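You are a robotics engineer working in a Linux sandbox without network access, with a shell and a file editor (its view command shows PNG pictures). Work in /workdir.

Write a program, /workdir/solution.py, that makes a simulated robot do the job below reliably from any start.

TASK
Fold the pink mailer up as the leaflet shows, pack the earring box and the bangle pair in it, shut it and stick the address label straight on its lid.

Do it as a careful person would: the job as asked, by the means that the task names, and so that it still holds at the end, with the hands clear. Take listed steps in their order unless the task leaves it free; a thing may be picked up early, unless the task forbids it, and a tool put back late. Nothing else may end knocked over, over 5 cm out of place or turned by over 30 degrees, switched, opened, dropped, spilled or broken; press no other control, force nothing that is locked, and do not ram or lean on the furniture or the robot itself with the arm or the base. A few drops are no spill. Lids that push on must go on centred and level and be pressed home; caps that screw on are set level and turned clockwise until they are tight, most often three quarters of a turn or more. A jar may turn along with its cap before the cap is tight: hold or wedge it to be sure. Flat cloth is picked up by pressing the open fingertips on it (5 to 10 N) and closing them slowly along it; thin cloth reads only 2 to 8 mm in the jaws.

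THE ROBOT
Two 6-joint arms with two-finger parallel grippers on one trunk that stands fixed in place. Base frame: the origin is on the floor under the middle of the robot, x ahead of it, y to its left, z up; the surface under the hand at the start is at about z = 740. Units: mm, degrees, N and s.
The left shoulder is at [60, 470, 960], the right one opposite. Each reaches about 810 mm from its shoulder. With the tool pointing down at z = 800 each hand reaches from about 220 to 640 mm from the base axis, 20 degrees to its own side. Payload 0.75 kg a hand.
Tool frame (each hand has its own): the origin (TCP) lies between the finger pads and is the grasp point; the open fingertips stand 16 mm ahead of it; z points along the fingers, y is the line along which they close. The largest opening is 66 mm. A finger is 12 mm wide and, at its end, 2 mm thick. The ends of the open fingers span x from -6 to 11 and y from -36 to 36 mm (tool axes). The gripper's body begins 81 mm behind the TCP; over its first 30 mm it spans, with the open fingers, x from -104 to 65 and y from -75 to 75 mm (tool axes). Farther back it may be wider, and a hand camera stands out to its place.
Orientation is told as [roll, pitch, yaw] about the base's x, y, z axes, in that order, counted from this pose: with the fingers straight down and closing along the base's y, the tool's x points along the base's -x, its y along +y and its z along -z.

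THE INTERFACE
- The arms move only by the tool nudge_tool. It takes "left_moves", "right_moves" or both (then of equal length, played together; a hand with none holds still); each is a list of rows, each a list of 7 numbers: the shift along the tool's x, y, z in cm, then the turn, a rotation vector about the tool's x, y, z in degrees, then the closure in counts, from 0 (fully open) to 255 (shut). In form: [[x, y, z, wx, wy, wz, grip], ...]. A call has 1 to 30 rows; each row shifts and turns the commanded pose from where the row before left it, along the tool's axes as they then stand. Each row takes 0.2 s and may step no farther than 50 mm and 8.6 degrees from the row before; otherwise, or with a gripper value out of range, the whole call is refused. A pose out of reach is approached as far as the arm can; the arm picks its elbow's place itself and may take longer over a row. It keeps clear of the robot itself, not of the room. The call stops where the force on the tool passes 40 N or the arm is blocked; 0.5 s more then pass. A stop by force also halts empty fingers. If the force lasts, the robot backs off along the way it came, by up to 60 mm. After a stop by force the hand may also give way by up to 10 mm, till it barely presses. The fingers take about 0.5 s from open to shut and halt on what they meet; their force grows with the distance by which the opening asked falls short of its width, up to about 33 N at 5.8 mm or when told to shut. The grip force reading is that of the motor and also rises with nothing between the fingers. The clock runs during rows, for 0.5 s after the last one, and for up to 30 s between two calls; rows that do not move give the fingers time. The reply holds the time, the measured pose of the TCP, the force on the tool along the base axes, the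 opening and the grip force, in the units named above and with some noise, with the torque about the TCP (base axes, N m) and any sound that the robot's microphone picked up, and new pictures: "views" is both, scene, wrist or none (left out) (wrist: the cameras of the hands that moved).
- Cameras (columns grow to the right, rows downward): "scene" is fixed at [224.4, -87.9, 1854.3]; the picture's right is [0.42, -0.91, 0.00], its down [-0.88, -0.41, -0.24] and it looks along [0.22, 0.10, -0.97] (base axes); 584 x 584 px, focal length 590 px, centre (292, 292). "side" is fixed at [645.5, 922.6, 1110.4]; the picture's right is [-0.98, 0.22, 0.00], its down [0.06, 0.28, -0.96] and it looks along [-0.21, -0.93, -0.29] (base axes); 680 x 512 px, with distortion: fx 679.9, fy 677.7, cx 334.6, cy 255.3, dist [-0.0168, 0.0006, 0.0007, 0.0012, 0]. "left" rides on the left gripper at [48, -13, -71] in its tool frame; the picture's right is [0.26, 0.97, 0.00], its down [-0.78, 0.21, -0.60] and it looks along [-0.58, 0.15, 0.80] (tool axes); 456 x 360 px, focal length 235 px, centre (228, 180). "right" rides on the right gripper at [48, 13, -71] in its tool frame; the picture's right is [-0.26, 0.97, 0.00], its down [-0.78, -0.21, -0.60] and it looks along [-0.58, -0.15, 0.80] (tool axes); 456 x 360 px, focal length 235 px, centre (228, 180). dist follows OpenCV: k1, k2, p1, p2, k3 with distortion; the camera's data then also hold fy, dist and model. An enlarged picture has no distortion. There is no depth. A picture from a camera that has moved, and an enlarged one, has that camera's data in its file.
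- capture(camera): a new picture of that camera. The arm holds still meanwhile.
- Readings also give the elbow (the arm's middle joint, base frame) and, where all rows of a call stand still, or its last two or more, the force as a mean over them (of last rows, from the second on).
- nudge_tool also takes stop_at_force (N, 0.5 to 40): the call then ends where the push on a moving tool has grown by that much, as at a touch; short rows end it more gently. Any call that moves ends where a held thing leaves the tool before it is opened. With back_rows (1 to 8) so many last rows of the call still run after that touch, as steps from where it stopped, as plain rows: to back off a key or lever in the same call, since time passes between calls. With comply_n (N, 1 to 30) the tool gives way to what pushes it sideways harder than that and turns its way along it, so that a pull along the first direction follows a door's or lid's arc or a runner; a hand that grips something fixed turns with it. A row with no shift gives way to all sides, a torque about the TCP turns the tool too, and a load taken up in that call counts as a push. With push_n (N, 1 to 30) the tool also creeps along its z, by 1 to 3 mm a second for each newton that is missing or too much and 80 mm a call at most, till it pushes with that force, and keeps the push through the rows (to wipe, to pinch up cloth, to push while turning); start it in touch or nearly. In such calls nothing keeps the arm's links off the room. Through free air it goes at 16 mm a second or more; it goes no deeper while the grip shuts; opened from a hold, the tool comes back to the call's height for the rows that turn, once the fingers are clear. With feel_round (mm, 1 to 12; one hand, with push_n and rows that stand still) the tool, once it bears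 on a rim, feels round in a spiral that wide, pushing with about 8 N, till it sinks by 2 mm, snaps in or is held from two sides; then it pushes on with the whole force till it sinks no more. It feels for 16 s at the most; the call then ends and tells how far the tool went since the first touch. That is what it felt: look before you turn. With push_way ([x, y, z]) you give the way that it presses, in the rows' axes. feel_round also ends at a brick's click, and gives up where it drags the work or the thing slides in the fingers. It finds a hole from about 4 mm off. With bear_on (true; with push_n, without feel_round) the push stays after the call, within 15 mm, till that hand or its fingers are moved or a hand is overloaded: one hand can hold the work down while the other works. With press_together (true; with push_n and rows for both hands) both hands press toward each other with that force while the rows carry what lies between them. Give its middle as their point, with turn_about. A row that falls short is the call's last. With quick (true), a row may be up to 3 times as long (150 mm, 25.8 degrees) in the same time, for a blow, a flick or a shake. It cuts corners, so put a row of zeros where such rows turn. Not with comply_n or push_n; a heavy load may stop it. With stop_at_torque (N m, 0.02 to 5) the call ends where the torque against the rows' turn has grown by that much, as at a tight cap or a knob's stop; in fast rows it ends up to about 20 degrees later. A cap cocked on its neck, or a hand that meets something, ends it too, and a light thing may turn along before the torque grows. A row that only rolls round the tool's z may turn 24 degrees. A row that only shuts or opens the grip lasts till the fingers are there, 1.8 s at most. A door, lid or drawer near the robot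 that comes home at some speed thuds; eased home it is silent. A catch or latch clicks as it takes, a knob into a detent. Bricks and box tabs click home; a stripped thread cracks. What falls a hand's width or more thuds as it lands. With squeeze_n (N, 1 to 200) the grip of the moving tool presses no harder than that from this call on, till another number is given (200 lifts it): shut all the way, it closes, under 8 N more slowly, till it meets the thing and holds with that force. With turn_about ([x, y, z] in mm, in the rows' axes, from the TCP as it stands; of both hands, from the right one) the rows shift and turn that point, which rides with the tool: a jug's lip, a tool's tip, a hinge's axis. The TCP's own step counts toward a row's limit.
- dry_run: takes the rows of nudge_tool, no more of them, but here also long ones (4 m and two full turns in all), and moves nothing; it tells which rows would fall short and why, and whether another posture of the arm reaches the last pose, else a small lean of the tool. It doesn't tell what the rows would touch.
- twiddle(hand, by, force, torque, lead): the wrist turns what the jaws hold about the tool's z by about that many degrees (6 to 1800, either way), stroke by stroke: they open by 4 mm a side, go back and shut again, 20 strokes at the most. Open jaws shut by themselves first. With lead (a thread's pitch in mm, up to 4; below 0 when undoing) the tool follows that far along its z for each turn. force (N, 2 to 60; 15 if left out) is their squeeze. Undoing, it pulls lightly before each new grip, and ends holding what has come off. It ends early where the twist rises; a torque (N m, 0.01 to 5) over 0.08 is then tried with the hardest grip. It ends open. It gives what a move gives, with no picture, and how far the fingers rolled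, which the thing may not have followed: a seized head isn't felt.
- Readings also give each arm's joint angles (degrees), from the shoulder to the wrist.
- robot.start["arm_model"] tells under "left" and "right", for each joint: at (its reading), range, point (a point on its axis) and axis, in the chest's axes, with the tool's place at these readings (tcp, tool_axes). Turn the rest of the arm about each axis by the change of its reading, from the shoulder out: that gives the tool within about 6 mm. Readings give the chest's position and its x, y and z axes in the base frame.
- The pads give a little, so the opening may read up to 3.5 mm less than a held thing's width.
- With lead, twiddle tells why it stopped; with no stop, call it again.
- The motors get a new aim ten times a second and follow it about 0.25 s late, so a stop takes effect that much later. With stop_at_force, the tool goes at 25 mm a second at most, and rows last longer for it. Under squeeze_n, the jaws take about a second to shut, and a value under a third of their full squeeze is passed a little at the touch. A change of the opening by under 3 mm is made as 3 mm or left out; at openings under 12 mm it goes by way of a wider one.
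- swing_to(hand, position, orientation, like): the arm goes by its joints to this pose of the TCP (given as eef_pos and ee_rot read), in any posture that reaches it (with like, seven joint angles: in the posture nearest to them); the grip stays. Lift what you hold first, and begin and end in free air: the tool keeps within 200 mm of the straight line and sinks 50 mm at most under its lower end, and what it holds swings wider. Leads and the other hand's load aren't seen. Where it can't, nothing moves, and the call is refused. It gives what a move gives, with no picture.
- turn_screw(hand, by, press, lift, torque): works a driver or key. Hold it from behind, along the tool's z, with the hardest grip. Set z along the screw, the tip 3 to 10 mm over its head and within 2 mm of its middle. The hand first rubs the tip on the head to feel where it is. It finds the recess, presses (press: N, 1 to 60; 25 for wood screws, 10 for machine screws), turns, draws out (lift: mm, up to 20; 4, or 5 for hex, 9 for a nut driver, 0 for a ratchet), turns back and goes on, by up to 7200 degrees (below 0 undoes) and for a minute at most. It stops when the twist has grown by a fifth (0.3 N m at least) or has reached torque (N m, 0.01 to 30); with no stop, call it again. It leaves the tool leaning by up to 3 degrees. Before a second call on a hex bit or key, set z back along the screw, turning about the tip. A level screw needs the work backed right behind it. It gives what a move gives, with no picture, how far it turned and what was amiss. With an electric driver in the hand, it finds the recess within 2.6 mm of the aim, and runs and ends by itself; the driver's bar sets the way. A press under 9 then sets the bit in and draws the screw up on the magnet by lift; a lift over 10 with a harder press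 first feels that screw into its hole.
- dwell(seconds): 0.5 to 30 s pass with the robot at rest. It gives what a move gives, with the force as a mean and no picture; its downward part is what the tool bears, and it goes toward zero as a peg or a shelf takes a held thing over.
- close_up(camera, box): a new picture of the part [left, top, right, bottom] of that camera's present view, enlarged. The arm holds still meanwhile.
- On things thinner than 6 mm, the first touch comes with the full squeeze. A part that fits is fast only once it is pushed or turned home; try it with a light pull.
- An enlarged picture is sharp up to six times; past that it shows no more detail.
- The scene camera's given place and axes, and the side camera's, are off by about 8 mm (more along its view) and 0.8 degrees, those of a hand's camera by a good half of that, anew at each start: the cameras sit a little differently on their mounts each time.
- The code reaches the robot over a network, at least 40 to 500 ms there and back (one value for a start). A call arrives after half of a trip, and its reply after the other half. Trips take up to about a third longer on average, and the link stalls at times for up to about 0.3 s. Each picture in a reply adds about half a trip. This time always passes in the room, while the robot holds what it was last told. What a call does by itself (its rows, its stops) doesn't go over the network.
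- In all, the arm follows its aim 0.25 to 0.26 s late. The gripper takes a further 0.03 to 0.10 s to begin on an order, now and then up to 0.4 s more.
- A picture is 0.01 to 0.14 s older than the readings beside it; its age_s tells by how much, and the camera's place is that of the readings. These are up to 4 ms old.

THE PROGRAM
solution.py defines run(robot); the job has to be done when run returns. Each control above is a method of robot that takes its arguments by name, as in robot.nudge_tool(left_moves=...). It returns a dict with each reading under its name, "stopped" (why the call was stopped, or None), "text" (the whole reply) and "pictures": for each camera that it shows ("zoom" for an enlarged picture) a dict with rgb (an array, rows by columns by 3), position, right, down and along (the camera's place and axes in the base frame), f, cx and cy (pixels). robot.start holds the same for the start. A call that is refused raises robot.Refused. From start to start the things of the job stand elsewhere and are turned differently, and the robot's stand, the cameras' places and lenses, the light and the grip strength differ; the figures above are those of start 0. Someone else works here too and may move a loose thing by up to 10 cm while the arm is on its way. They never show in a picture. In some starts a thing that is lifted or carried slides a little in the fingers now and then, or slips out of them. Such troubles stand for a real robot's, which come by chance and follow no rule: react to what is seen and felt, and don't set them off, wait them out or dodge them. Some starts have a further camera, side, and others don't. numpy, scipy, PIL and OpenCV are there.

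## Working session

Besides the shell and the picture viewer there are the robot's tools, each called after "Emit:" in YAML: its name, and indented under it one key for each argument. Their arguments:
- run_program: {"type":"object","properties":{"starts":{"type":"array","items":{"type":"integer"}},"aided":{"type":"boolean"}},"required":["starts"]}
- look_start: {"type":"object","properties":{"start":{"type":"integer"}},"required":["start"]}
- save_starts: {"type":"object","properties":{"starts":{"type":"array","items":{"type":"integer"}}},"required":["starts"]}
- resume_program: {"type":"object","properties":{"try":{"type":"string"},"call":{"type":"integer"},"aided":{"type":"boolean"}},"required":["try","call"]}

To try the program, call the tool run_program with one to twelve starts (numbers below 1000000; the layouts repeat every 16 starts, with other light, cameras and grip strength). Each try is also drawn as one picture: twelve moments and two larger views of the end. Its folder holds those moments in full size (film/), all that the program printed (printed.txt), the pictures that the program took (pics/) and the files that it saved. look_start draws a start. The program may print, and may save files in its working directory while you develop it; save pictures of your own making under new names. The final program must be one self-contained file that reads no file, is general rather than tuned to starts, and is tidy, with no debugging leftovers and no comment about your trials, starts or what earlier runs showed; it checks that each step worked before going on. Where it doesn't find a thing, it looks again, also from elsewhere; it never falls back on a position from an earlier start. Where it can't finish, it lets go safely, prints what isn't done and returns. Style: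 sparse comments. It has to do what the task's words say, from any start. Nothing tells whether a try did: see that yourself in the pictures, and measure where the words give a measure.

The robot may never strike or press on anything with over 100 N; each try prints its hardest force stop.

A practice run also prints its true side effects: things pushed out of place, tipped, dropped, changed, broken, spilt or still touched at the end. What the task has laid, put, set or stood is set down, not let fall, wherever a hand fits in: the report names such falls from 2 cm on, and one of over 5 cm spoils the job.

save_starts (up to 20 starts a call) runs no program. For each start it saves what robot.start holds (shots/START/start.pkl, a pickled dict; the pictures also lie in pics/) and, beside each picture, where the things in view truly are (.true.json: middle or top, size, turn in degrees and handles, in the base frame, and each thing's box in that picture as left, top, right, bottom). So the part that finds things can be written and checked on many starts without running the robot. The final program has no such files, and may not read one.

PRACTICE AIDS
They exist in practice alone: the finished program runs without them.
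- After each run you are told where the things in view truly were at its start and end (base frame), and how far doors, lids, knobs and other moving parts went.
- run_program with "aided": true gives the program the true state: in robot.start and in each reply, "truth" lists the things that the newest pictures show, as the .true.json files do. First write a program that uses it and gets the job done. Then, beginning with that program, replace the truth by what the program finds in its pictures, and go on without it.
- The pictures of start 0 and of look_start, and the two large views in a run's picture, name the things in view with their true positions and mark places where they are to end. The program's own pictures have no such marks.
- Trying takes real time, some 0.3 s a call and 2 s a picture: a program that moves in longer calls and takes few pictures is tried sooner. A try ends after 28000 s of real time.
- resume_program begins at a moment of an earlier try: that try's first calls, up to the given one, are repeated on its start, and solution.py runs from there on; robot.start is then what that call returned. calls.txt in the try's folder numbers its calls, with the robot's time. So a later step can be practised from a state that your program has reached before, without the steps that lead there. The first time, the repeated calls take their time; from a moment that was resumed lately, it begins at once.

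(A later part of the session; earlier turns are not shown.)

```bash
cd /workdir && cat src/d_hand.py
```

```text
# ---------------------------------------------------------------- the hands at the mailer

LID = 99.7
BENCH, SQUARE = 360, -90
SPRUNG = 48, 0, 5


def ray(degrees):
    """The way that rises by this angle from the mailer's middle toward a hand's own side."""
    return np.array([cosd(degrees), 0, sind(degrees)])


def upright(degrees):
    """The way that rises by this angle from the mailer's back, over the top and to its front."""
    return np.array([0, cosd(degrees), sind(degrees)])


def slope(down, back=0):
    """The way of fingers that point in from their own side."""
    return np.array([-cosd(down) * cosd(back), cosd(down) * sind(back), -sind(down)])


def behind(pose, by):
    return shifted(pose, -by * pose.R[:, 2])


class Hand:
    """An arm at work on the mailer. Places are told in the mailer's axes, with x toward the arm's own side."""

    def __init__(self, job, arm):
        self.job, self.rig, self.arm = job, job.rig, arm
        self.s = -arm.side
        self.way_back = []

    def way(self, vector):
        return self.job.mailer.R @ (np.array([self.s, 1, 1]) * vector)

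    def pose(self, point, z, x, gap=0.0):
        return Pose(self.job.mailer.at([0, 0, 0]) + self.way(point), axes(self.way(z), self.way(x)), gap)

    def outer_pad(self, point, down, x, gap):
        return self.pose(point + gap / 2 * ray(down + 90), slope(down), x, gap)

    def inner_pad(self, point, down, x, gap):
        return self.pose(point - gap / 2 * ray(down + 90), slope(down), x, gap)

    def off(self, pose, by):
        return shifted(pose, self.way(by))

    def pressing(self, pose, force):
        return self.arm.pressing(pose, self.way(force))

    def move(self, way, step=5.0, **options):
        self.rig.move({self.arm: way}, step=step, **options)

    def aside(self, q):
        """These joint angles with the wrist moved high beside the mailer."""
        return np.r_[self.arm.wrist_to([320, self.job.mailer.y - 420 * self.s, TABLE + 390]), q[3:]]

    def flip(self, q):
        """Swing the wrist over to its other bend; where no way is found, roll it round first."""
        try:
            self.rig.swing(self.arm, q)
        except Trouble:
            self.rig.travel({self.arm: (np.r_[q[:4], self.arm.q_goal[4], q[5]], self.arm.goal.gap)})
            self.rig.swing(self.arm, q)

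    def prepare(self, poses):
        """Turn the wrist, clear of the mailer, so that the hand can pass through these poses; gives the first's joints."""
        arm = self.arm
        q = arm.entry(poses)
        flips = q[4] * arm.q_goal[4] < 0
        if flips or abs(q - arm.q_goal)[3:].max() > 75:
            if norm((arm.q_goal - self.aside(q))[:3]) > 15:
                self.rig.travel({arm: (self.aside(arm.q_goal), arm.goal.gap)})
            if flips:
                self.flip(self.aside(q))
            else:
                self.rig.travel({arm: (self.aside(q), poses[0].gap)})
        return q

    def approach(self, *poses):
        self.rig.travel({self.arm: (self.prepare(poses), poses[0].gap)})

    def withdraw(self, back=50):
        if back:
            self.move(behind(self.arm.goal, back), 16)
        self.rig.travel({self.arm: (self.aside(self.arm.q_goal), self.arm.goal.gap)})

    def leave(self):
        self.withdraw(110 if self.arm.goal.p[2] < TABLE + 110 else 0)

    def pinch(self, pose):
        """Shut the fingers; tells whether there is card between them."""
        self.move(pose._replace(gap=0), rest=2)
        return 0.8 < self.arm.width < 4.5

    def check_hold(self, name):
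        if self.arm.width < 0.8:
            raise Trouble(f"the {name} slipped out of the fingers")

    def hold_flap(self):
        """Hold the blank down by its flat side flap."""
        down = self.pose([182, 0, 3], slope(88), -X)
        self.approach(shifted(down, 90 * Z))
        self.move(shifted(down, 6 * Z), 12)
        self.move([down, self.pressing(down, -11 * Z)], 3)

    def front_grip(self, gap):
        """The grip on the front wall; once a wing is folded in, the hand lies low and on its back, clear of that."""
        if self.job.mailer.folds["wing", 1] > 45:
            return self.pose([38, -51.5, 52], slope(42), X, min(gap, 30))
        return self.pose([35, -51.5, 46], slope(57), -X, gap)

    def hold_front(self):
        """Hold the box by its front wall."""
        self.approach(shifted(self.front_grip(44), 70 * Z))
        self.move(self.front_grip(44), 12)
        self.rig.settle(self.arm)
        if not self.pinch(self.front_grip(0)):
            self.let_go()
            raise Trouble("the front wall was missed")
        self.move(self.pressing(self.front_grip(0), -10 * Z))

    def slide(self, y):
        """Draw the box, held by its front wall, along the table till it stands square at this y."""
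        if not self.job.stands_at(y):
            self.move(self.front_grip(0))
            self.job.mailer = Mailer(BENCH, y, SQUARE, self.job.mailer.folds)
            self.move(self.front_grip(0), 10)
            self.move(self.pressing(self.front_grip(0), -10 * Z))

    def hold_side(self):
        """Hold the box down by the outer edge of its side wall, out of the lid's way; the rear finger bears."""
        down = self.pose([83, -18, 68], slope(60, -6), -X, 58)
        self.approach(self.off(down, [25, 0, 45]))
        self.move(shifted(down, 5 * Z), 12)
        self.rig.settle(self.arm)
        self.move([down, self.pressing(down, -16 * Z)], 3)

    def let_go(self):
        here = self.arm.here._replace(gap=self.arm.goal.gap)
        loose = here._replace(gap=max(here.gap, 24))
        self.move([here, loose, self.off(loose, [20, 0, 60])], 10)
        self.withdraw(0)

    def clear(self):
        """From wherever it stands: put back what the hand carries, open it and take it aside."""
        arm = self.arm
        self.rig.swing(arm, arm.q)
        way_back, self.way_back = self.way_back, []
        if way_back:
            self.move([shifted(arm.goal, max(way_back[0].p[2] - arm.goal.p[2], 0) * Z)._replace(gap=0), *way_back], 8)
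        if arm.goal.p[2] < TABLE + 240 and norm((arm.q_goal - self.aside(arm.q_goal))[:3]) > 3:
            loose = arm.goal._replace(gap=min(arm.width + 18, OPEN))
            self.move(loose, 5, rest=2, squeeze_n=200)
            self.move([behind(loose, 45), shifted(behind(loose, 45), 55 * Z)], 8)
        self.withdraw(0)

    def pry(self, crease, length, x, top, then=(), let_go=True):
        """Catch a flat panel's edge with one fingertip and lift it to this angle."""
        def tip(out, up):
            return self.outer_pad(np.add(crease, [out, 0, up]), 75, x, OPEN)

        def lifting(angle, push, lift):
            pose = tip(length * cosd(angle), length * sind(angle) + 0.3)
            return self.pressing(pose, lift * ray(angle + 90) - push * ray(angle))

        self.approach(tip(length + 12, 0.75 * length), tip(length, 0), *then)
        self.move(tip(length + 5, 6), 12)
        self.rig.settle(self.arm)
        self.move([tip(length + 5, 0), self.pressing(tip(length + 5, 0.3), -6 * Z), lifting(0, 9, -6)]
                  + [lifting(angle, 6, min(angle / 6, 2.5)) for angle in range(12, top + 1, 12)], 3)
        self.job.peek("pried", (self.arm.name,))
        if let_go:
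            self.move([tip(length * cosd(top) + 14, length * sind(top) - 2), tip(length + 12, 0.75 * length)], 9)
            self.job.peek("released", (self.arm.name,))

    def ear_grip(self, end, angle, gap=0.0, out=14):
        """The grip on a wall's ear with the wall at this angle; end is 1 for the back, -1 for the front."""
        up = np.array([0, end * cosd(angle), sind(angle)])
        hand = ray(46 - 16 * sind(angle) ** 2 if end > 0 else 47)
        point = [80, 51.5 * end, CARD / 2] + 32 * up + out * unit(hand - up * (hand @ up))
        return self.pose(point, -hand, -end * up, gap)

    def scoop_ear(self, end):
        """Lift the ear of a flat wall and slip a finger under it."""
        def tip(x, z, gap=30):
            return self.outer_pad(np.array([x, 83.5 * end, z]), 46, -Y, gap)

        roll = [self.ear_grip(end, angle) for angle in range(0, 170, 33)]
        self.pry([80, 78 * end, 0], 46.9, -Y, 48, roll if end < 0 else ())
        self.move(tip(150, 55), 12)
        self.approach(tip(150, 55), *roll)
        self.move([tip(140, 24), tip(130, 4)], 10)
        self.rig.settle(self.arm)
        self.move([tip(113, 3), tip(108, 10, 26), self.ear_grip(end, 0, 12, 32), self.ear_grip(end, 0, 8, 15)])

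    def raise_wall(self, name):
        """Fold a wall far over by its ear, so that it springs back to upright."""
        end, start = 1 if name == "back" else -1, self.job.mailer.folds[name]
        if start < 30:
            start = 0
            self.scoop_ear(end)
        else:
            self.approach(behind(self.ear_grip(end, start, 34), 70),
                          *[self.ear_grip(end, angle) for angle in np.linspace(start, 166, 4)])
            self.move(self.ear_grip(end, start, 34), 10)
        if self.pinch(self.ear_grip(end, start)):
            def folding(angle):
                push = np.clip((angle - 100) / 10, 0, 5) * np.array([0, -end * sind(angle), cosd(angle)])
                return self.pressing(self.ear_grip(end, angle), push)

            for angle in np.linspace(start, 166, 13)[1:].reshape(3, -1):
                self.move([folding(a) for a in angle], 10)
            self.rig.call("dwell", seconds=15)
            self.move([self.ear_grip(end, a) for a in np.linspace(166, 95, 6)[1:]], 14)
        self.move(self.arm.goal._replace(gap=18))
        self.withdraw(90)

    def fold_ear(self, end, far):
        """Push an ear round till it lies nearly on its wall, so that it springs back to square."""
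        def pushing(angle, clear=0):
            table = BACK_EAR if end > 0 else FRONT_EAR
            down, back, z = (np.interp(angle, table[0], row) for row in table[1:])
            along = np.array([cosd(angle), -end * sind(angle), 0])
            face = np.array([sind(angle), end * cosd(angle), 0])
            tool = abs(face @ axes(slope(down, back), Y))
            clear += CARD / 2 + 5 * tool[0] + 2.4 * tool[1]
            hinge = [80, end * (51.5 + z * cosd(wall)), z]
            return self.pose(hinge + np.interp(angle, (45, 100), (31, 35)) * along + clear * face, slope(down, back), Y)

        wall = self.job.mailer.folds["back"] if end > 0 else 90
        angles = np.linspace(5, far, 10)
        self.approach(behind(pushing(-12, 22), 55), *map(pushing, angles))
        self.move(pushing(-12, 22), 14)
        self.move([self.pressing(pushing(angle), -2.5 * np.array([sind(angle), end * cosd(angle), 0])) for angle in angles], 7)
        self.rig.call("dwell", seconds=4)
        self.job.peek("ear over", ("scene",))
        self.move([pushing(angle) for angle in np.linspace(far, 80, 5)[1:]], 12)
        self.move(behind(self.arm.goal, 55), 12)

    def nudge_back_wall(self):
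        """Push the back wall upright by the lid's wing."""
        def tip(x, y, z=125):
            return self.pose([x, y, z], slope(55), Y)

        self.approach(tip(175, 0, 150), tip(165, 115), tip(110, 48))
        self.move([tip(165, 115), tip(110, 115)], 16)
        self.move(tip(110, 48), 8)
        self.move([tip(110, 100), tip(175, 100)], 16)

    def by_top(self, rise, down):
        """The grip on a side flap's narrow top panel."""
        return self.outer_pad(on_flap(rise, down - rise, 0, -4.5), down, Y, CARD)._replace(gap=0)

    def round_flap(self, folds):
        """Poses that lead the open fingers down a raised side flap, clear of both its faces, to its top panel."""
        point, end = on_flap(*folds, -4.5), on_flap(*folds, 60)
        spread = max((end - point) @ ray(-24), 0)
        return [self.pose(point + share * (end - point) + (spread / 2 - 3) * ray(-24), slope(66), Y, min(spread + 32, OPEN))
                for share in (1.3, 0.5, 0)]

    def raise_side(self):
        """Pry up a flat side flap's end and raise it by that; gives the folds to which it springs back."""
        def behind_flap(fold):
            return self.outer_pad(on_flap(0, fold / 6, fold * 5 / 6, 60) - 22 * ray(70), 70, Y, 30)

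        def by_end(rise):
            down = 70 - rise / 21
            return self.outer_pad(on_flap(rise, (down - rise) / 6, (down - rise) * 5 / 6, 26), down, Y, CARD)._replace(gap=0)

        ahead = [behind_flap(50), by_end(11), self.by_top(84, 66), self.by_top(48, 66), self.by_top(6, 102)]
        self.pry([150, -22, 0], 62, Y, 60, ahead)
        self.pry([150, -22, 0], 62, Y, 36, ahead, let_go=False)
        self.move([behind_flap(50), behind_flap(70)], 7)
        if not self.pinch(by_end(11)):
            raise Trouble("the side flap was missed")
        self.job.peek("side pinched", (self.arm.name,))
        self.move([by_end(rise) for rise in (20, 30, 40, 50, 60, 68, 76, 84, 72, 60)], 7)
        self.job.peek("raised", (self.arm.name,))
        self.check_hold("side flap")
        return SPRUNG

    def crease_side(self, folds):
        """Take a raised side flap in a deep grip and fold its top over."""
        above, *way = self.round_flap(folds)
        if norm(self.arm.goal.p - way[0].p) > 60:
            self.approach(shifted(above, 30 * Z), way[-1], self.by_top(84, 66), self.by_top(6, 102))
            self.move(above, 10)
        self.move(way + [self.round_flap(SPRUNG)[-1]], 6)
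        self.rig.settle(self.arm)
        self.job.peek("slid", (self.arm.name, "scene"))
        if norm(self.arm.miss) > 7 or not self.pinch(self.by_top(SPRUNG[0], 66)):
            raise Trouble("the side flap's top was missed")
        self.job.peek("deep", (self.arm.name,))
        self.move([self.by_top(*at) for at in ((60, 66), (72, 66), (86, 66), (72, 78), (60, 86))], 6)
        self.move([self.by_top(*at) for at in ((45, 92), (25, 98), (6, 102))], 6, rest=10)
        self.job.peek("top over", (self.arm.name, "side"))
        self.check_hold("side flap")
        self.move([self.by_top(20, 96), self.by_top(40, 90)], 8)
        self.job.peek("back", (self.arm.name,))
        loose = self.arm.goal._replace(gap=24)
        self.move([loose, behind(loose, 75)], 9)
        self.job.peek("free", (self.arm.name, "side"))

    def roll_side(self):
        """Draw a loosened side flap over the ears and squeeze its tab home; tells whether it clicked."""
        def drawing(rise, top, inner, out, down, gap):
            return self.inner_pad(on_flap(rise, top, inner, out), down, spin(slope(down), (90 - down) / 2) @ Y, gap)

        def squeezing(z, gap):
            return self.pose([85.5 - max(gap, 11) / 2, -19, z], -Z, Y, gap)

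        start = self.off(drawing(30, 50, 18, 20, 58, 40), [22, 0, 0])
        self.approach(self.off(start, [10, 0, 75]), start, squeezing(12, 0))
        self.move(start, 14)
        self.move([drawing(30, 50, 18, 20, 58, 40), drawing(50, 54, 22, 18, 58, 44), drawing(70, 60, 25, 16, 58, 52),
                   drawing(85, 70, 28, 16, 58, 58)], 7)
        self.job.peek("drawn", (self.arm.name,))
        self.move([self.pressing(drawing(90, 85, 30, 18, 60, 46), 3 * ray(240)),
                   self.pressing(drawing(90, 95, 30, 22, 66, 34), 4 * ray(260))], 5)
        self.job.peek("ironed", (self.arm.name,))
        self.move([drawing(90, 90, 45, 38, 75, 39), drawing(90, 90, 56, 38, 82, 32), squeezing(26, 32), squeezing(9, 34)], 6)
        self.job.peek("low", (self.arm.name,))
        self.rig.heard = ""
        for gap, force in ((9.2, 2), (8.4, 2), (10, 2), (0, 16), (9.2, 2), (8.8, 2), (0, 20), (9.6, 2)):
            self.move(squeezing(13, gap), 3, rest=5)
            self.move(self.pressing(squeezing(5, gap), -force * Z), 1.5 + force / 10, rest=3)
            self.job.peek("squeezed", (self.arm.name,))
            if "click" in self.rig.heard:
                break
            self.move([squeezing(9, gap), squeezing(9, 14), squeezing(20, 14)], 4)
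        self.move([squeezing(13, 11)._replace(gap=26), squeezing(95, 11)._replace(gap=26)], 12)
        self.withdraw(0)
        return "click" in self.rig.heard

    def fold_wing(self):
        """Push the lid's wing round and press it nearly flat on the lid, so that it springs back to square."""
        hinge, rise = self.job.mailer.lid_hinge()
        inside = upright(rise + 90)

        def face(angle):
            return X * sind(angle) - inside * cosd(angle)

        def pushing(angle, clear=0, out=42):
            clear += CARD / 2 + 2.4 * max(cosd(angle), 0)
            tip = 72.4 * X + hinge + 56 * upright(rise) + out * face(angle + 90) + clear * face(angle)
            gap = np.clip((tip - hinge) @ inside + 2 + (160 - angle) / 2.5, 8, OPEN) if angle > 90 else OPEN
            return self.pose(tip - gap / 2 * inside, slope(25), -X, gap)

        angles = np.linspace(5, 168, 9)
        way = [pushing(angle, out=out) for angle, out in zip(angles, (42, 43, 45, 45, 44, 44, 43, 42, 34))]
        self.approach(behind(pushing(0, 20), 50), *way)
        self.move(pushing(0, 20), 14)
        pushes = [self.pressing(pose, -min(4.5, angle / 12, (168 - angle) / 12) * face(angle)) for pose, angle in zip(way, angles)]
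        self.move(pushes[:5], 7)
        self.job.peek("wing 85", ("side",))
        self.move(pushes[5:], 6, rest=5)
        self.job.peek("wing flat", ("side",))
        self.move(way[-2:3:-1], 12)
        self.withdraw()

    def crease_tuck(self):
        """Fold the tuck flap over once by its side edge."""
        hinge, rise = self.job.mailer.lid_hinge()

        def grip(angle, gap=0):
            along = upright(rise + angle)
            return self.pose(57 * X + hinge + LID * upright(rise) + 30 * along, -X, -along, gap)

        start = self.job.mailer.folds["tuck"]
        way = [grip(angle) for angle in np.linspace(start, 120, 9)]
        self.approach(behind(grip(start, 40), 40), *way)
        self.move(grip(start, 40), 10)
        self.rig.settle(self.arm)
        if not self.pinch(grip(start)):
            raise Trouble("the tuck flap was missed")
        self.move(way, 12)
        self.job.peek("tuck over", ("side",))
        self.move(way[-2:3:-1], 14)
        self.move(self.arm.goal._replace(gap=24))
        self.withdraw()

    def tuck_in(self):
        """With one finger on the lid and one on the tuck flap, lead the flap in behind the front wall; press the lid home."""
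        hinge, start = self.job.mailer.lid_hinge()

        def jaws(front, gap, lean):
            return self.pose(front + gap / 2 * upright(lean), -cosd(68) * X - sind(68) * upright(lean + 90), -X, gap)

        def straddling(rise, fold, slack=0, clear=0, drive=0):
            corner, top = hinge + LID * upright(rise), upright(rise - 90)
            tip = corner + 30 * upright(rise + fold) + (CARD / 2 + clear) * upright(rise + fold - 90)
            lean = np.clip((rise - 90) / 4, 0, 15)
            gap = (CARD / 2 + slack - (tip - corner) @ top) / (upright(lean) @ top)
            return self.pressing(jaws(tip, gap, lean), -np.clip((fold - 55) / 15, 0, 3) * upright(rise) - drive * top)

        def on_lid(rise, force):
            back = hinge + 68 * upright(rise) + CARD / 2 * upright(rise - 90)
            return self.pressing(jaws(back - OPEN * upright(15), OPEN, 15), force * upright(rise + 90))

        first = straddling(start, 50, 10, 6)
        closing = [straddling(rise, 118, drive=2.5) for rise in np.linspace(start, 160, 9)[1:]]
        self.approach(shifted(first, 50 * Z), closing[-1], on_lid(180, 0))
        self.move(first, 12)
        self.move([straddling(start, fold, slack) for fold, slack in ((65, 9), (80, 7), (95, 4), (108, 1))], 5)
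        self.job.peek("tuck bent", ("side",))
        self.move(closing[:3], 6)
        self.job.peek("tuck 3", ("side",))
        self.move(closing[3:6], 6)
        self.job.peek("tuck near", ("side",))
        self.move(closing[6:], 4)
        self.job.peek("tuck in", ("side",))
        self.move(on_lid(161, 3), 4)
        self.job.peek("let go", ("side",))
        self.move([on_lid(170, 5), on_lid(180, 12)], 4)
        self.job.peek("pressed", ("side",))
        self.rig.call("dwell", seconds=12)
        self.move([on_lid(180, 0), shifted(on_lid(180, 0), 70 * Z)], 8)
        self.job.peek("off", ("side",))
        self.withdraw(0)


# For an ear's angle: how steeply the fingers point down, how far to the back, and at what height they push.
BACK_EAR = [(10, 30, 55, 75, 125), (38, 38, 38, 41, 44), (0, 4, 23, 26, 24), (13, 13, 15, 14, 14)]
FRONT_EAR = [(-12, 40, 90, 125, 158), (65, 52, 45, 42, 40), (0, 0, -5, -12, -15), (32, 22, 16, 14, 14)]


def on_flap(rise, top, inner, out):
    """A point on the outside of a side flap's last panel, with its three creases folded by these angles."""
    return ([83.3, -22, CARD / 2] + 62.9 * ray(rise) + 7 * ray(rise + top) + out * ray(rise + top + inner)
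            + CARD / 2 * ray(rise + top + inner - 90))
```

```bash
cd /workdir && cat build.py && for f in x/inj4.py x/to4.py x/pry4.py x/full.py x/inject.py; do echo "== $f"; cat $f; done; cat ed.py; cat q.sh
```

```text
"""build.py EXPERIMENT.py [RUN_DIR STATE] | build.py final"""
import sys,glob,base64,zlib,re
src=''.join(open(f).read() for f in sorted(glob.glob('src/[a-y]_*.py')))
if sys.argv[1]=='final':
    out=''.join(l for l in (src+open('src/z_main.py').read()).splitlines(True) if not re.search(r'\.(peek|mark|seen)\(|\bnote\(|truth_note\(',l))
    assert not re.search('TRUTH|NCALL|traceback',out)
else:
    st=''
    if len(sys.argv)>2:
        st=base64.b64encode(zlib.compress(open(f'runs/{sys.argv[2]}/state_{sys.argv[3]}.pkl','rb').read())).decode()
        print([l.strip() for l in open(f'runs/{sys.argv[2]}/states.txt') if l.split()[0]==sys.argv[3]])
    out=src+'\nCHECK=1\n'+open('dev.py').read()+f'\nSTATE="{st}"\n'+open(sys.argv[1]).read()
compile(out,'solution.py','exec')
open('solution.py','w').write(out)
== x/inj4.py
PEEK[0]=False
FIRST,LAST=0,4
def experiment(job):
    todo={}
    _crease,_check=Hand.crease_side,Hand.check_hold
    def crease(self,folds):
        mode=todo.pop(self.s,None)
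        if mode=='after':
            note('INJECT after'); raise Trouble('injected')
        pass
        try: _crease(self,folds)
        finally: PEEK[0]=False
    Hand.crease_side=crease
    _move=Hand.move
    def move(self,way,step=5.0,**o):
        if todo.get(self.s) in (3,5) and not isinstance(way,Pose) and len(way)==10 and step==7 and sys._getframe(1).f_code.co_name=='raise_side':
            n=todo.pop(self.s); note('INJECT slip',n); _move(self,way[:n],step); raise Trouble('injected')
        _move(self,way,step,**o)
    Hand.move=move
    for k,(name,*step) in enumerate(job.steps()):
        if k==1:
            n=int(abs(job.mailer.x+job.mailer.y))%6
            todo.update([{},{1:'after'},{-1:'after'},{1:'after',-1:'after'},{},{}][n])
        if FIRST<=k<=LAST:
            note('==',k,name,LOG[-1]['reply'].get('t') if LOG else ''); job.mark(f's{k}'); job.attempt(*step)
== x/to4.py
PEEK[0]=False
FIRST,LAST=0,4
def experiment(job):
    for k,(name,*step) in enumerate(job.steps()):
        if FIRST<=k<=LAST:
            note('==',k,name,LOG[-1]['reply'].get('t') if LOG else ''); job.mark(f's{k}'); job.attempt(*step)
== x/pry4.py
PEEK[0]=False
FIRST,LAST=0,4
def experiment(job):
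    _raise=Hand.raise_side
    def raise_side(self):
        PEEK[0]=self.s>0
        try: return _raise(self)
        finally: PEEK[0]=False
    Hand.raise_side=raise_side
    for k,(name,*step) in enumerate(job.steps()):
        if FIRST<=k<=LAST:
            note('==',k,name,LOG[-1]['reply'].get('t') if LOG else ''); job.mark(f's{k}'); job.attempt(*step)
== x/full.py
PEEK[0]=False
FIRST,LAST=0,99
def experiment(job):
    for k,(name,*step) in enumerate(job.steps()):
        if FIRST<=k<=LAST:
            note('==',k,name,LOG[-1]['reply'].get('t') if LOG else ''); job.mark(f's{k}'); job.attempt(*step)
== x/inject.py
PEEK[0]=False
FIRST,LAST=0,99
def experiment(job):
    todo={}
    _crease,_check=Hand.crease_side,Hand.check_hold
    def crease(self,folds):
        mode=todo.pop(self.s,None)
        if mode=='after':
            note('INJECT after'); raise Trouble('injected')
        PEEK[0]=True
        try: _crease(self,folds)
        finally: PEEK[0]=False
    Hand.crease_side=crease
    _move=Hand.move
    def move(self,way,step=5.0,**o):
        if todo.get(self.s) in (3,5) and not isinstance(way,Pose) and len(way)==10 and step==7 and sys._getframe(1).f_code.co_name=='raise_side':
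            n=todo.pop(self.s); note('INJECT slip',n); _move(self,way[:n],step); raise Trouble('injected')
        _move(self,way,step,**o)
    Hand.move=move
    for k,(name,*step) in enumerate(job.steps()):
        if k==1:
            n=int(abs(job.mailer.x+job.mailer.y))%6
            todo.update([{},{1:'after'},{-1:'after'},{1:5},{-1:3},{}][n])
        if FIRST<=k<=LAST:
            note('==',k,name,LOG[-1]['reply'].get('t') if LOG else ''); job.mark(f's{k}'); job.attempt(*step)
def sub(p,*pairs):
    s=open(p).read()
    for a,b in pairs:
        assert s.count(a)==1,(p,a,s.count(a))
        s=s.replace(a,b)
    open(p,'w').write(s)
def between(p,a,b,new):
    s=open(p).read(); i=s.index(a); j=s.index(b,i); open(p,'w').write(s[:i]+new+s[j:])
#!/bin/bash
# terse notes of a run
./nn.sh "$@" | grep -v -E '^[0-9]+ (pried|released|ear over|drawn|ironed|low|raised|slid|back|free|deep|top over|side pinched|wing |tuck |let go|pressed|off|end|pinched)|^ (return|self\.|q = |arm = |present|reply|r = |raise|move|experiment|note)|^$' | sed -E 's/ LABEL \[[^]]*\] / LABEL /; s/ z \[[0-9., ]*\] size.*//; s/ (Li|Ri|Lt|Rt)=(8[0-5]|9[4-9])//g; s/ B=(89|90|91)//g; s/\| \[.*$//; s/; the commanded pose.*//; s/ T: *$//' | cut -c1-${WW:-170}
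```

```bash
cd /workdir && cat src/a_core.py
```

```text
"""Fold the pink mailer, pack it, shut it and label it."""
import itertools
import re
from collections import namedtuple
from contextlib import suppress

import cv2
import numpy as np
from scipy.optimize import least_squares
from scipy.spatial.distance import cdist
from scipy.spatial.transform import Rotation

TABLE = 740.0
CARD = 2.9
TIP = np.array([3.5, 0.0, 16.0])
OPEN = 66.0
X, Y, Z = np.eye(3)

Pose = namedtuple("Pose", "p R gap")


class Trouble(Exception):
    """A step that could not be done."""


def turn(vector):
    return Rotation.from_rotvec(np.array(vector, float), degrees=True).as_matrix()


def turn_of(matrix):
    return Rotation.from_matrix(matrix).as_rotvec(degrees=True)


def spin(axis, degrees):
    c, s = cosd(degrees), sind(degrees)
    x, y, z = axis
    cross = np.array([[0, -z, y], [z, 0, -x], [-y, x, 0]])
    return c * np.eye(3) + s * cross + (1 - c) * np.outer(axis, axis)


def cosd(degrees):
    return np.cos(np.radians(degrees))


def sind(degrees):
    return np.sin(np.radians(degrees))


def atand(y, x):
    return np.degrees(np.arctan2(y, x))


def wrap(degrees, period=360):
    return (degrees + period / 2) % period - period / 2


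def norm(v):
    return float(np.linalg.norm(v))


def unit(v):
    return np.asarray(v, float) / norm(v)


def axes(z, x):
    """Tool axes with the fingers along z and the tool's x as near to x as can be."""
    z = unit(z)
    x = unit(np.asarray(x, float) - z * np.dot(x, z))
    return np.column_stack([x, np.cross(z, x), z])


DOWN = axes(-Z, -X)
UNTWISTED = np.array([0, 0, 90, 0, 45, 0])


def blend(a, b, t):
    return Pose(a.p + t * (b.p - a.p), a.R @ turn(t * turn_of(a.R.T @ b.R)), a.gap + t * (b.gap - a.gap))


def shifted(pose, by):
    return pose._replace(p=pose.p + by)


# ---------------------------------------------------------------- the arms

class Arm:
    """Kinematics, calibration and friction of one arm. Poses are those of the fingertips' middle."""

    LOW = np.array([-175, -104, 2, -175, -105, -175])
    HIGH = np.array([175, 70, 178, 175, 126, 175])
    SOFT = np.array([0.65, 0.25, 0.27, 0.6, 0.5, 4.5])
    UPPER, FORE, HAND = np.array([60.0, 0, 300]), 300.0, 199.75

    def __init__(self, name, start):
        self.name = name
        self.side = 1 if name == "left" else -1
        self.shoulder = np.array(start["arm_model"][name]["point"][1]) + np.round(start["chest position"])
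        self.offset = np.zeros(6)
        self.give = np.array([0, 0.108, 0.12, 0.8, 0.5, 0] if self.side > 0 else [0, 0.131, 0.06, 0.8, 0.85, 0])
        self.read(start)
        p, R = self.forward(self.q)
        camera = Camera.of(start["pictures"][name])
        self.mount = R.T @ camera.R, R.T @ (camera.p - p)
        self.restart(self.q, self.q, self.width)

    def chain(self, q):
        """TCP, tool axes, and each joint's point and axis."""
        R = spin(Z, -self.side * q[0])
        hinge = R[:, 1]
        R = R @ spin(Y, q[1])
        elbow = self.shoulder + R @ self.UPPER
        R = R @ spin(Y, q[2])
        fore = R[:, 2]
        wrist = elbow + self.FORE * fore
        R = R @ spin(Z, -self.side * q[3])
        pitch = R[:, 1]
        R = R @ spin(Y, q[4]) @ spin(Z, -self.side * q[5])
        points = np.array([self.shoulder, self.shoulder, elbow, wrist, wrist, wrist])
        ways = np.array([-self.side * Z, hinge, hinge, -self.side * fore, pitch, -self.side * R[:, 2]])
        return wrist + self.HAND * R[:, 2], R, points, ways

    def forward(self, q):
        return self.chain(q)[:2]

    def wrist_to(self, point):
        """The first three joints' angles that bring the wrist to this point."""
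        d = point - self.shoulder
        upper, reach = norm(self.UPPER), norm(d)
        if not 60 < reach < upper + self.FORE - 2:
            raise Trouble(f"out of the {self.name} arm's reach")
        kink = atand(self.UPPER[0], self.UPPER[2])
        bend = np.degrees(np.arccos((reach ** 2 - upper ** 2 - self.FORE ** 2) / (2 * upper * self.FORE)))
        lift = atand(np.hypot(d[0], d[1]), d[2]) - atand(self.FORE * sind(bend), upper + self.FORE * cosd(bend))
        return [-self.side * atand(d[1], d[0]), lift - kink, bend + kink]

    def solve(self, p, R, branch):
        """Joint angles for a pose of the TCP, with the wrist bent to the side that the branch's sign tells."""
        arm = self.wrist_to(p - self.HAND * R[:, 2])
        W = (spin(Z, -self.side * arm[0]) @ spin(Y, arm[1] + arm[2])).T @ R
        roll, twist = -self.side * atand(W[1, 2], W[0, 2]), -self.side * atand(W[2, 1], -W[2, 0])
        pitch = atand(np.hypot(W[0, 2], W[1, 2]), W[2, 2])
        return np.array(arm + ([roll, pitch, twist] if branch > 0 else [wrap(roll + 180), -pitch, wrap(twist + 180)]))

    def joints(self, pose, like=None):
        """The readings, like the given or present ones, at which the fingertips truly stand at a pose.

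        At a joint's limit the hand's turn gives a little.
        """
        like = self.q_goal if like is None else like
        q = self.solve(pose.p - pose.R @ TIP, pose.R, like[4]) - self.offset
        if self.slack(like + wrap(q - like)) > -10:
            q = like + wrap(q - like)
        if self.slack(q) < -10:
            raise Trouble(f"beyond the {self.name} arm's joint limits")
        for _ in range(6 if self.slack(q) < 2 else 0):
            q = np.clip(q, self.LOW + 2, self.HIGH - 2)
            R = self.pose_at(q, 0).R
            q[:3] = self.wrist_to(pose.p - R @ (TIP + self.HAND * Z)) - self.offset[:3]
        return q

    def slack(self, q):
        return np.minimum(q - self.LOW, self.HIGH - q).min()

    def entry(self, poses):
        """The joints at the first pose from which the hand can pass through them all; on the present branch if it will do."""
        def track(branch):
            q = np.unwrap([self.solve(pose.p - pose.R @ TIP, pose.R, branch) - self.offset for pose in poses], period=360, axis=0)
            return q - 360 * np.round(q.mean(0) / 360)

        present, other = track(self.q_goal[4]), track(-self.q_goal[4])
        return self.joints(poses[0], (present if self.slack(present) > min(25, self.slack(other)) else other)[0])

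    def pose_at(self, q, gap):
        p, R = self.forward(q + self.offset)
        return Pose(p + R @ TIP, R, gap)

    def read(self, reply):
        R = Rotation.from_euler("xyz", reply[self.name + "_ee_rot"], degrees=True).as_matrix() @ DOWN
        self.q = np.delete(reply[self.name + "_joint angles"], 2)
        with suppress(Trouble):
            fine = self.solve(np.array(reply[self.name + "_eef_pos"]), R, self.q[4])
            if abs(fine - self.q).max() < 1:
                self.q = (self.q + fine) / 2
        self.width = reply[self.name + "_width"]
        self.force = np.array(reply[self.name + "_contact_force"])

    @property
    def here(self):
        return self.pose_at(self.q, self.width)

    @property
    def miss(self):
        return self.here.p - self.goal.p

    def restart(self, q_goal, q_aim, gap):
        self.aim = self.forward(q_aim)
        self.q_goal, self.goal = q_goal, self.pose_at(q_goal, gap)
        self.lean = np.zeros(6)
        self.trim = np.zeros(6)

    def weight(self, q):
        """Each joint's torque from the arm's own weight, N m."""
        _, R, points, ways = self.chain(q)
        shoulder, elbow, wrist = points[1:4]
        fore = (wrist - elbow) / self.FORE
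        parts = [(0.8, shoulder + 0.72 * (elbow - shoulder), 1), (0.79, elbow + 106 * fore, 2),
                 (0.32, elbow + 251 * fore, 3), (0.41, wrist + 47 * R[:, 2], 4), (0.7, wrist + R @ [-20, 0, 111], 5)]
        torque = np.zeros(6)
        for mass, centre, last in parts:
            lever = centre - points
            torque[:last + 1] += (9.81e-3 * mass * (ways[:, 1] * lever[:, 0] - ways[:, 0] * lever[:, 1]))[:last + 1]
        return torque

    def command(self, q):
        """The motors' aim that brings the joints to q against weight and friction."""
        self.lean = np.clip(self.lean + (q - self.q_goal) / 0.12, -1, 1)
        self.q_goal = q
        load = self.weight(q)
        friction = np.array([0.29, 0.25 + 0.046 * abs(load[1]), 0.4, 0.15, 0.12, 0.24])
        return np.clip(q - self.give * load + self.lean * friction + self.trim, self.LOW + 0.5, self.HIGH - 0.5)

    def pressing(self, pose, force):
        """The pose to aim at for the fingertips to stay at `pose` and push with this force."""
        q = self.joints(pose)
        *_, points, ways = self.chain(q + self.offset)
        torque = (ways * np.cross((pose.p - points) / 1000, force)).sum(1)
        return self.pose_at(q + self.SOFT * torque, pose.gap)

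    def row(self, q, gap):
        p, R = self.forward(self.command(q))
        old_p, old_R = self.aim
        self.aim = p, R
        grip = int(round(255 * (1 - np.clip(gap, 0, OPEN) / OPEN)))
        return (old_R.T @ (p - old_p) / 10).tolist() + turn_of(old_R.T @ R).tolist() + [grip]

    def correct(self):
        """Take what the joints still lack into the next command."""
        lack = self.q_goal - self.q
        for j in np.flatnonzero(abs(lack) > [0.06, 0.06, 0.08, 0.15, 0.15, 0.3]):
            self.trim[j] = np.clip(self.trim[j] + 0.8 * lack[j], -1.2, 1.2)
            self.lean[j] = np.sign(lack[j])

    def camera(self, picture):
        p, R = self.forward(self.q + self.offset)
        return Camera.of(picture)._replace(R=R @ self.mount[0], p=p + R @ self.mount[1])


class Camera(namedtuple("Camera", "R p f centre rgb")):
    @classmethod
    def of(cls, picture):
        u, _, v = np.linalg.svd(np.column_stack([picture["right"], picture["down"], picture["along"]]))
        return cls(u @ v, np.array(picture["position"], float), picture["f"],
                   np.array([picture["cx"], picture["cy"]]), picture["rgb"])

    def project(self, points):
        d = (points - self.p) @ self.R
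        return self.centre + self.f * d[..., :2] / np.maximum(d[..., 2:], 1)

    def cast(self, pixels, z):
        """Where the rays through these pixels meet the level plane at z."""
        d = (np.asarray(pixels, float) - self.centre) / self.f
        d = np.concatenate([d, np.ones_like(d[..., :1])], -1) @ self.R.T
        return self.p + d * (z - self.p[2]) / d[..., 2:]

    def moved(self, x):
        return self._replace(R=turn(x[3:6]) @ self.R, p=self.p + x[:3])


class Rig:
    """Both arms and the cameras."""

    def __init__(self, robot):
        self.robot = robot
        self.left, self.right = self.arms = Arm("left", robot.start), Arm("right", robot.start)
        self.scene = Camera.of(robot.start["pictures"]["scene"])
        self.heard = ""

    def call(self, name, **arguments):
        try:
            reply = getattr(self.robot, name)(**arguments)
        except self.robot.Refused as refusal:
            raise Trouble(f"{name} was refused: {refusal}") from refusal
        self.heard += reply["text"]
        if "left_eef_pos" in reply:
            for arm in self.arms:
                arm.read(reply)
        return reply

    def aim_at(self, arm, p, R, like):
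        """Set the motors' aim outright; nudges only tell its changes, and a stop loses it."""
        angles = Rotation.from_matrix(R @ DOWN).as_euler("xyz", degrees=True)
        for _ in range(3):
            if not self.call("swing_to", hand=arm.name, position=p.tolist(), orientation=angles.tolist(),
                             like=np.insert(like, 2, 0).tolist())["stopped"]:
                return
        raise Trouble(f"the {arm.name} arm is blocked")

    def swing(self, arm, q):
        """Go to these joint angles in one swing."""
        aim = np.clip(q - arm.give * arm.weight(q), arm.LOW + 0.5, arm.HIGH - 0.5)
        self.aim_at(arm, *arm.forward(aim), aim)
        arm.restart(q, aim, arm.goal.gap)

    def play(self, tracks, **options):
        """Run lists of (joints, gap), one entry for each row. A stop for a lost hold is left to the fingers' width to judge."""
        count, done = max(map(len, tracks.values())), 0
        rows, aims = {}, {arm: [arm.aim] * count for arm in self.arms}
        for arm, track in tracks.items():
            rows[arm], aims[arm] = zip(*((arm.row(*entry), arm.aim) for entry in track + track[-1:] * (count - len(track))))
            arm.goal = arm.pose_at(*track[-1])
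        while done < count:
            moves = {arm.name + "_moves": list(rows[arm][done:done + 30]) for arm in tracks}
            reply = self.call("nudge_tool", views="none", **moves, **options)
            slipped = re.search(r"row (\d+).*left the tool", reply["text"])
            done += int(slipped[1]) if slipped else 30
            if slipped:
                for arm in self.arms:
                    self.aim_at(arm, *aims[arm][done - 1], arm.q)
            elif reply["stopped"] or "out of reach" in reply["text"]:
                raise Trouble(f"the arm was stopped: {reply['stopped']}")

    def move(self, ways, step=5.0, rest=0, **options):
        """Lead each arm through its poses, `step` mm a row; the arms pass their n-th poses together."""
        ways = {arm: [arm.goal] + ([way] if isinstance(way, Pose) else list(way)) for arm, way in ways.items()}
        tracks = {arm: [(arm.q_goal, arm.goal.gap)] for arm in ways}
        pace = min(1.5 + step / 3, 6.5)
        for k in range(1, max(map(len, ways.values()))):
            legs = {arm: (way[min(k - 1, len(way) - 1)], way[min(k, len(way) - 1)]) for arm, way in ways.items()}
            count = max(max(norm(b.p - a.p) / step, norm(turn_of(a.R.T @ b.R)) / pace,
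                            abs(arm.joints(b) - tracks[arm][-1][0]).max() / (1.2 * pace), abs(b.gap - a.gap) / (3 * step))
                        for arm, (a, b) in legs.items())
            count = max(1, int(np.ceil(count - 0.05)))
            for arm, (a, b) in legs.items():
                for t in np.arange(1, count + 1) / count:
                    pose = blend(a, b, t)
                    q = arm.joints(pose)
                    if abs(q - tracks[arm][-1][0]).max() > 60:
                        raise Trouble(f"the {arm.name} wrist would have to flip")
                    tracks[arm].append((q, pose.gap))
        self.play({arm: track[1:] + track[-1:] * rest for arm, track in tracks.items()}, **options)

    def travel(self, goals):
        """Take each arm through free air, by its joints, to these (joint angles, gap)."""
        def fits(count):
            for arm, (q, _) in goals.items():
                way = [arm.forward(at) for at in np.linspace(arm.q_goal, q, count + 1)]
                if any(norm(b[0] - a[0]) > 36 or norm(turn_of(a[1].T @ b[1])) > 7.2 for a, b in zip(way, way[1:])):
                    return False
            return True

        least = max(int(abs(q - arm.q_goal).max() / 9) + 1 for arm, (q, _) in goals.items())
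        count = next(count for count in itertools.count(least) if fits(count))
        self.play({arm: [(at, gap) for at in np.linspace(arm.q_goal, q, count + 1)[1:]] for arm, (q, gap) in goals.items()})

    def settle(self, arm):
        """Work off what friction leaves between the fingertips and their goal, unless something is in their way."""
        for enough in (1.0, 1.4, 2.0):
            if norm(arm.miss) < enough or norm(arm.force) > 9:
                return
            arm.correct()
            self.play({arm: [(arm.q_goal, arm.goal.gap)] * 2})

    def look(self, arm):
        self.play({arm: [(arm.q_goal, arm.goal.gap)]})
        return arm.camera(self.call("capture", camera=arm.name)["pictures"][arm.name])

    def overview(self, points=None):
        """A picture of the scene camera, enlarged to take in these points."""
        if points is None:
            picture = self.call("capture", camera="scene")["pictures"]["scene"]
        else:
            pixels = self.scene.project(np.asarray(points))
            size = np.array(self.scene.rgb.shape[1::-1])
            half = np.clip(np.ptp(pixels, axis=0).max() / 2, size.min() / 12, size.min() / 2)
            middle = np.clip((pixels.min(0) + pixels.max(0)) / 2, half, size - half)
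            box = [int(v) for v in np.r_[middle - half, middle + half]]
            picture = self.call("close_up", camera="scene", box=box)["pictures"]["zoom"]
        return Camera.of(picture)._replace(R=self.scene.R, p=self.scene.p)
```

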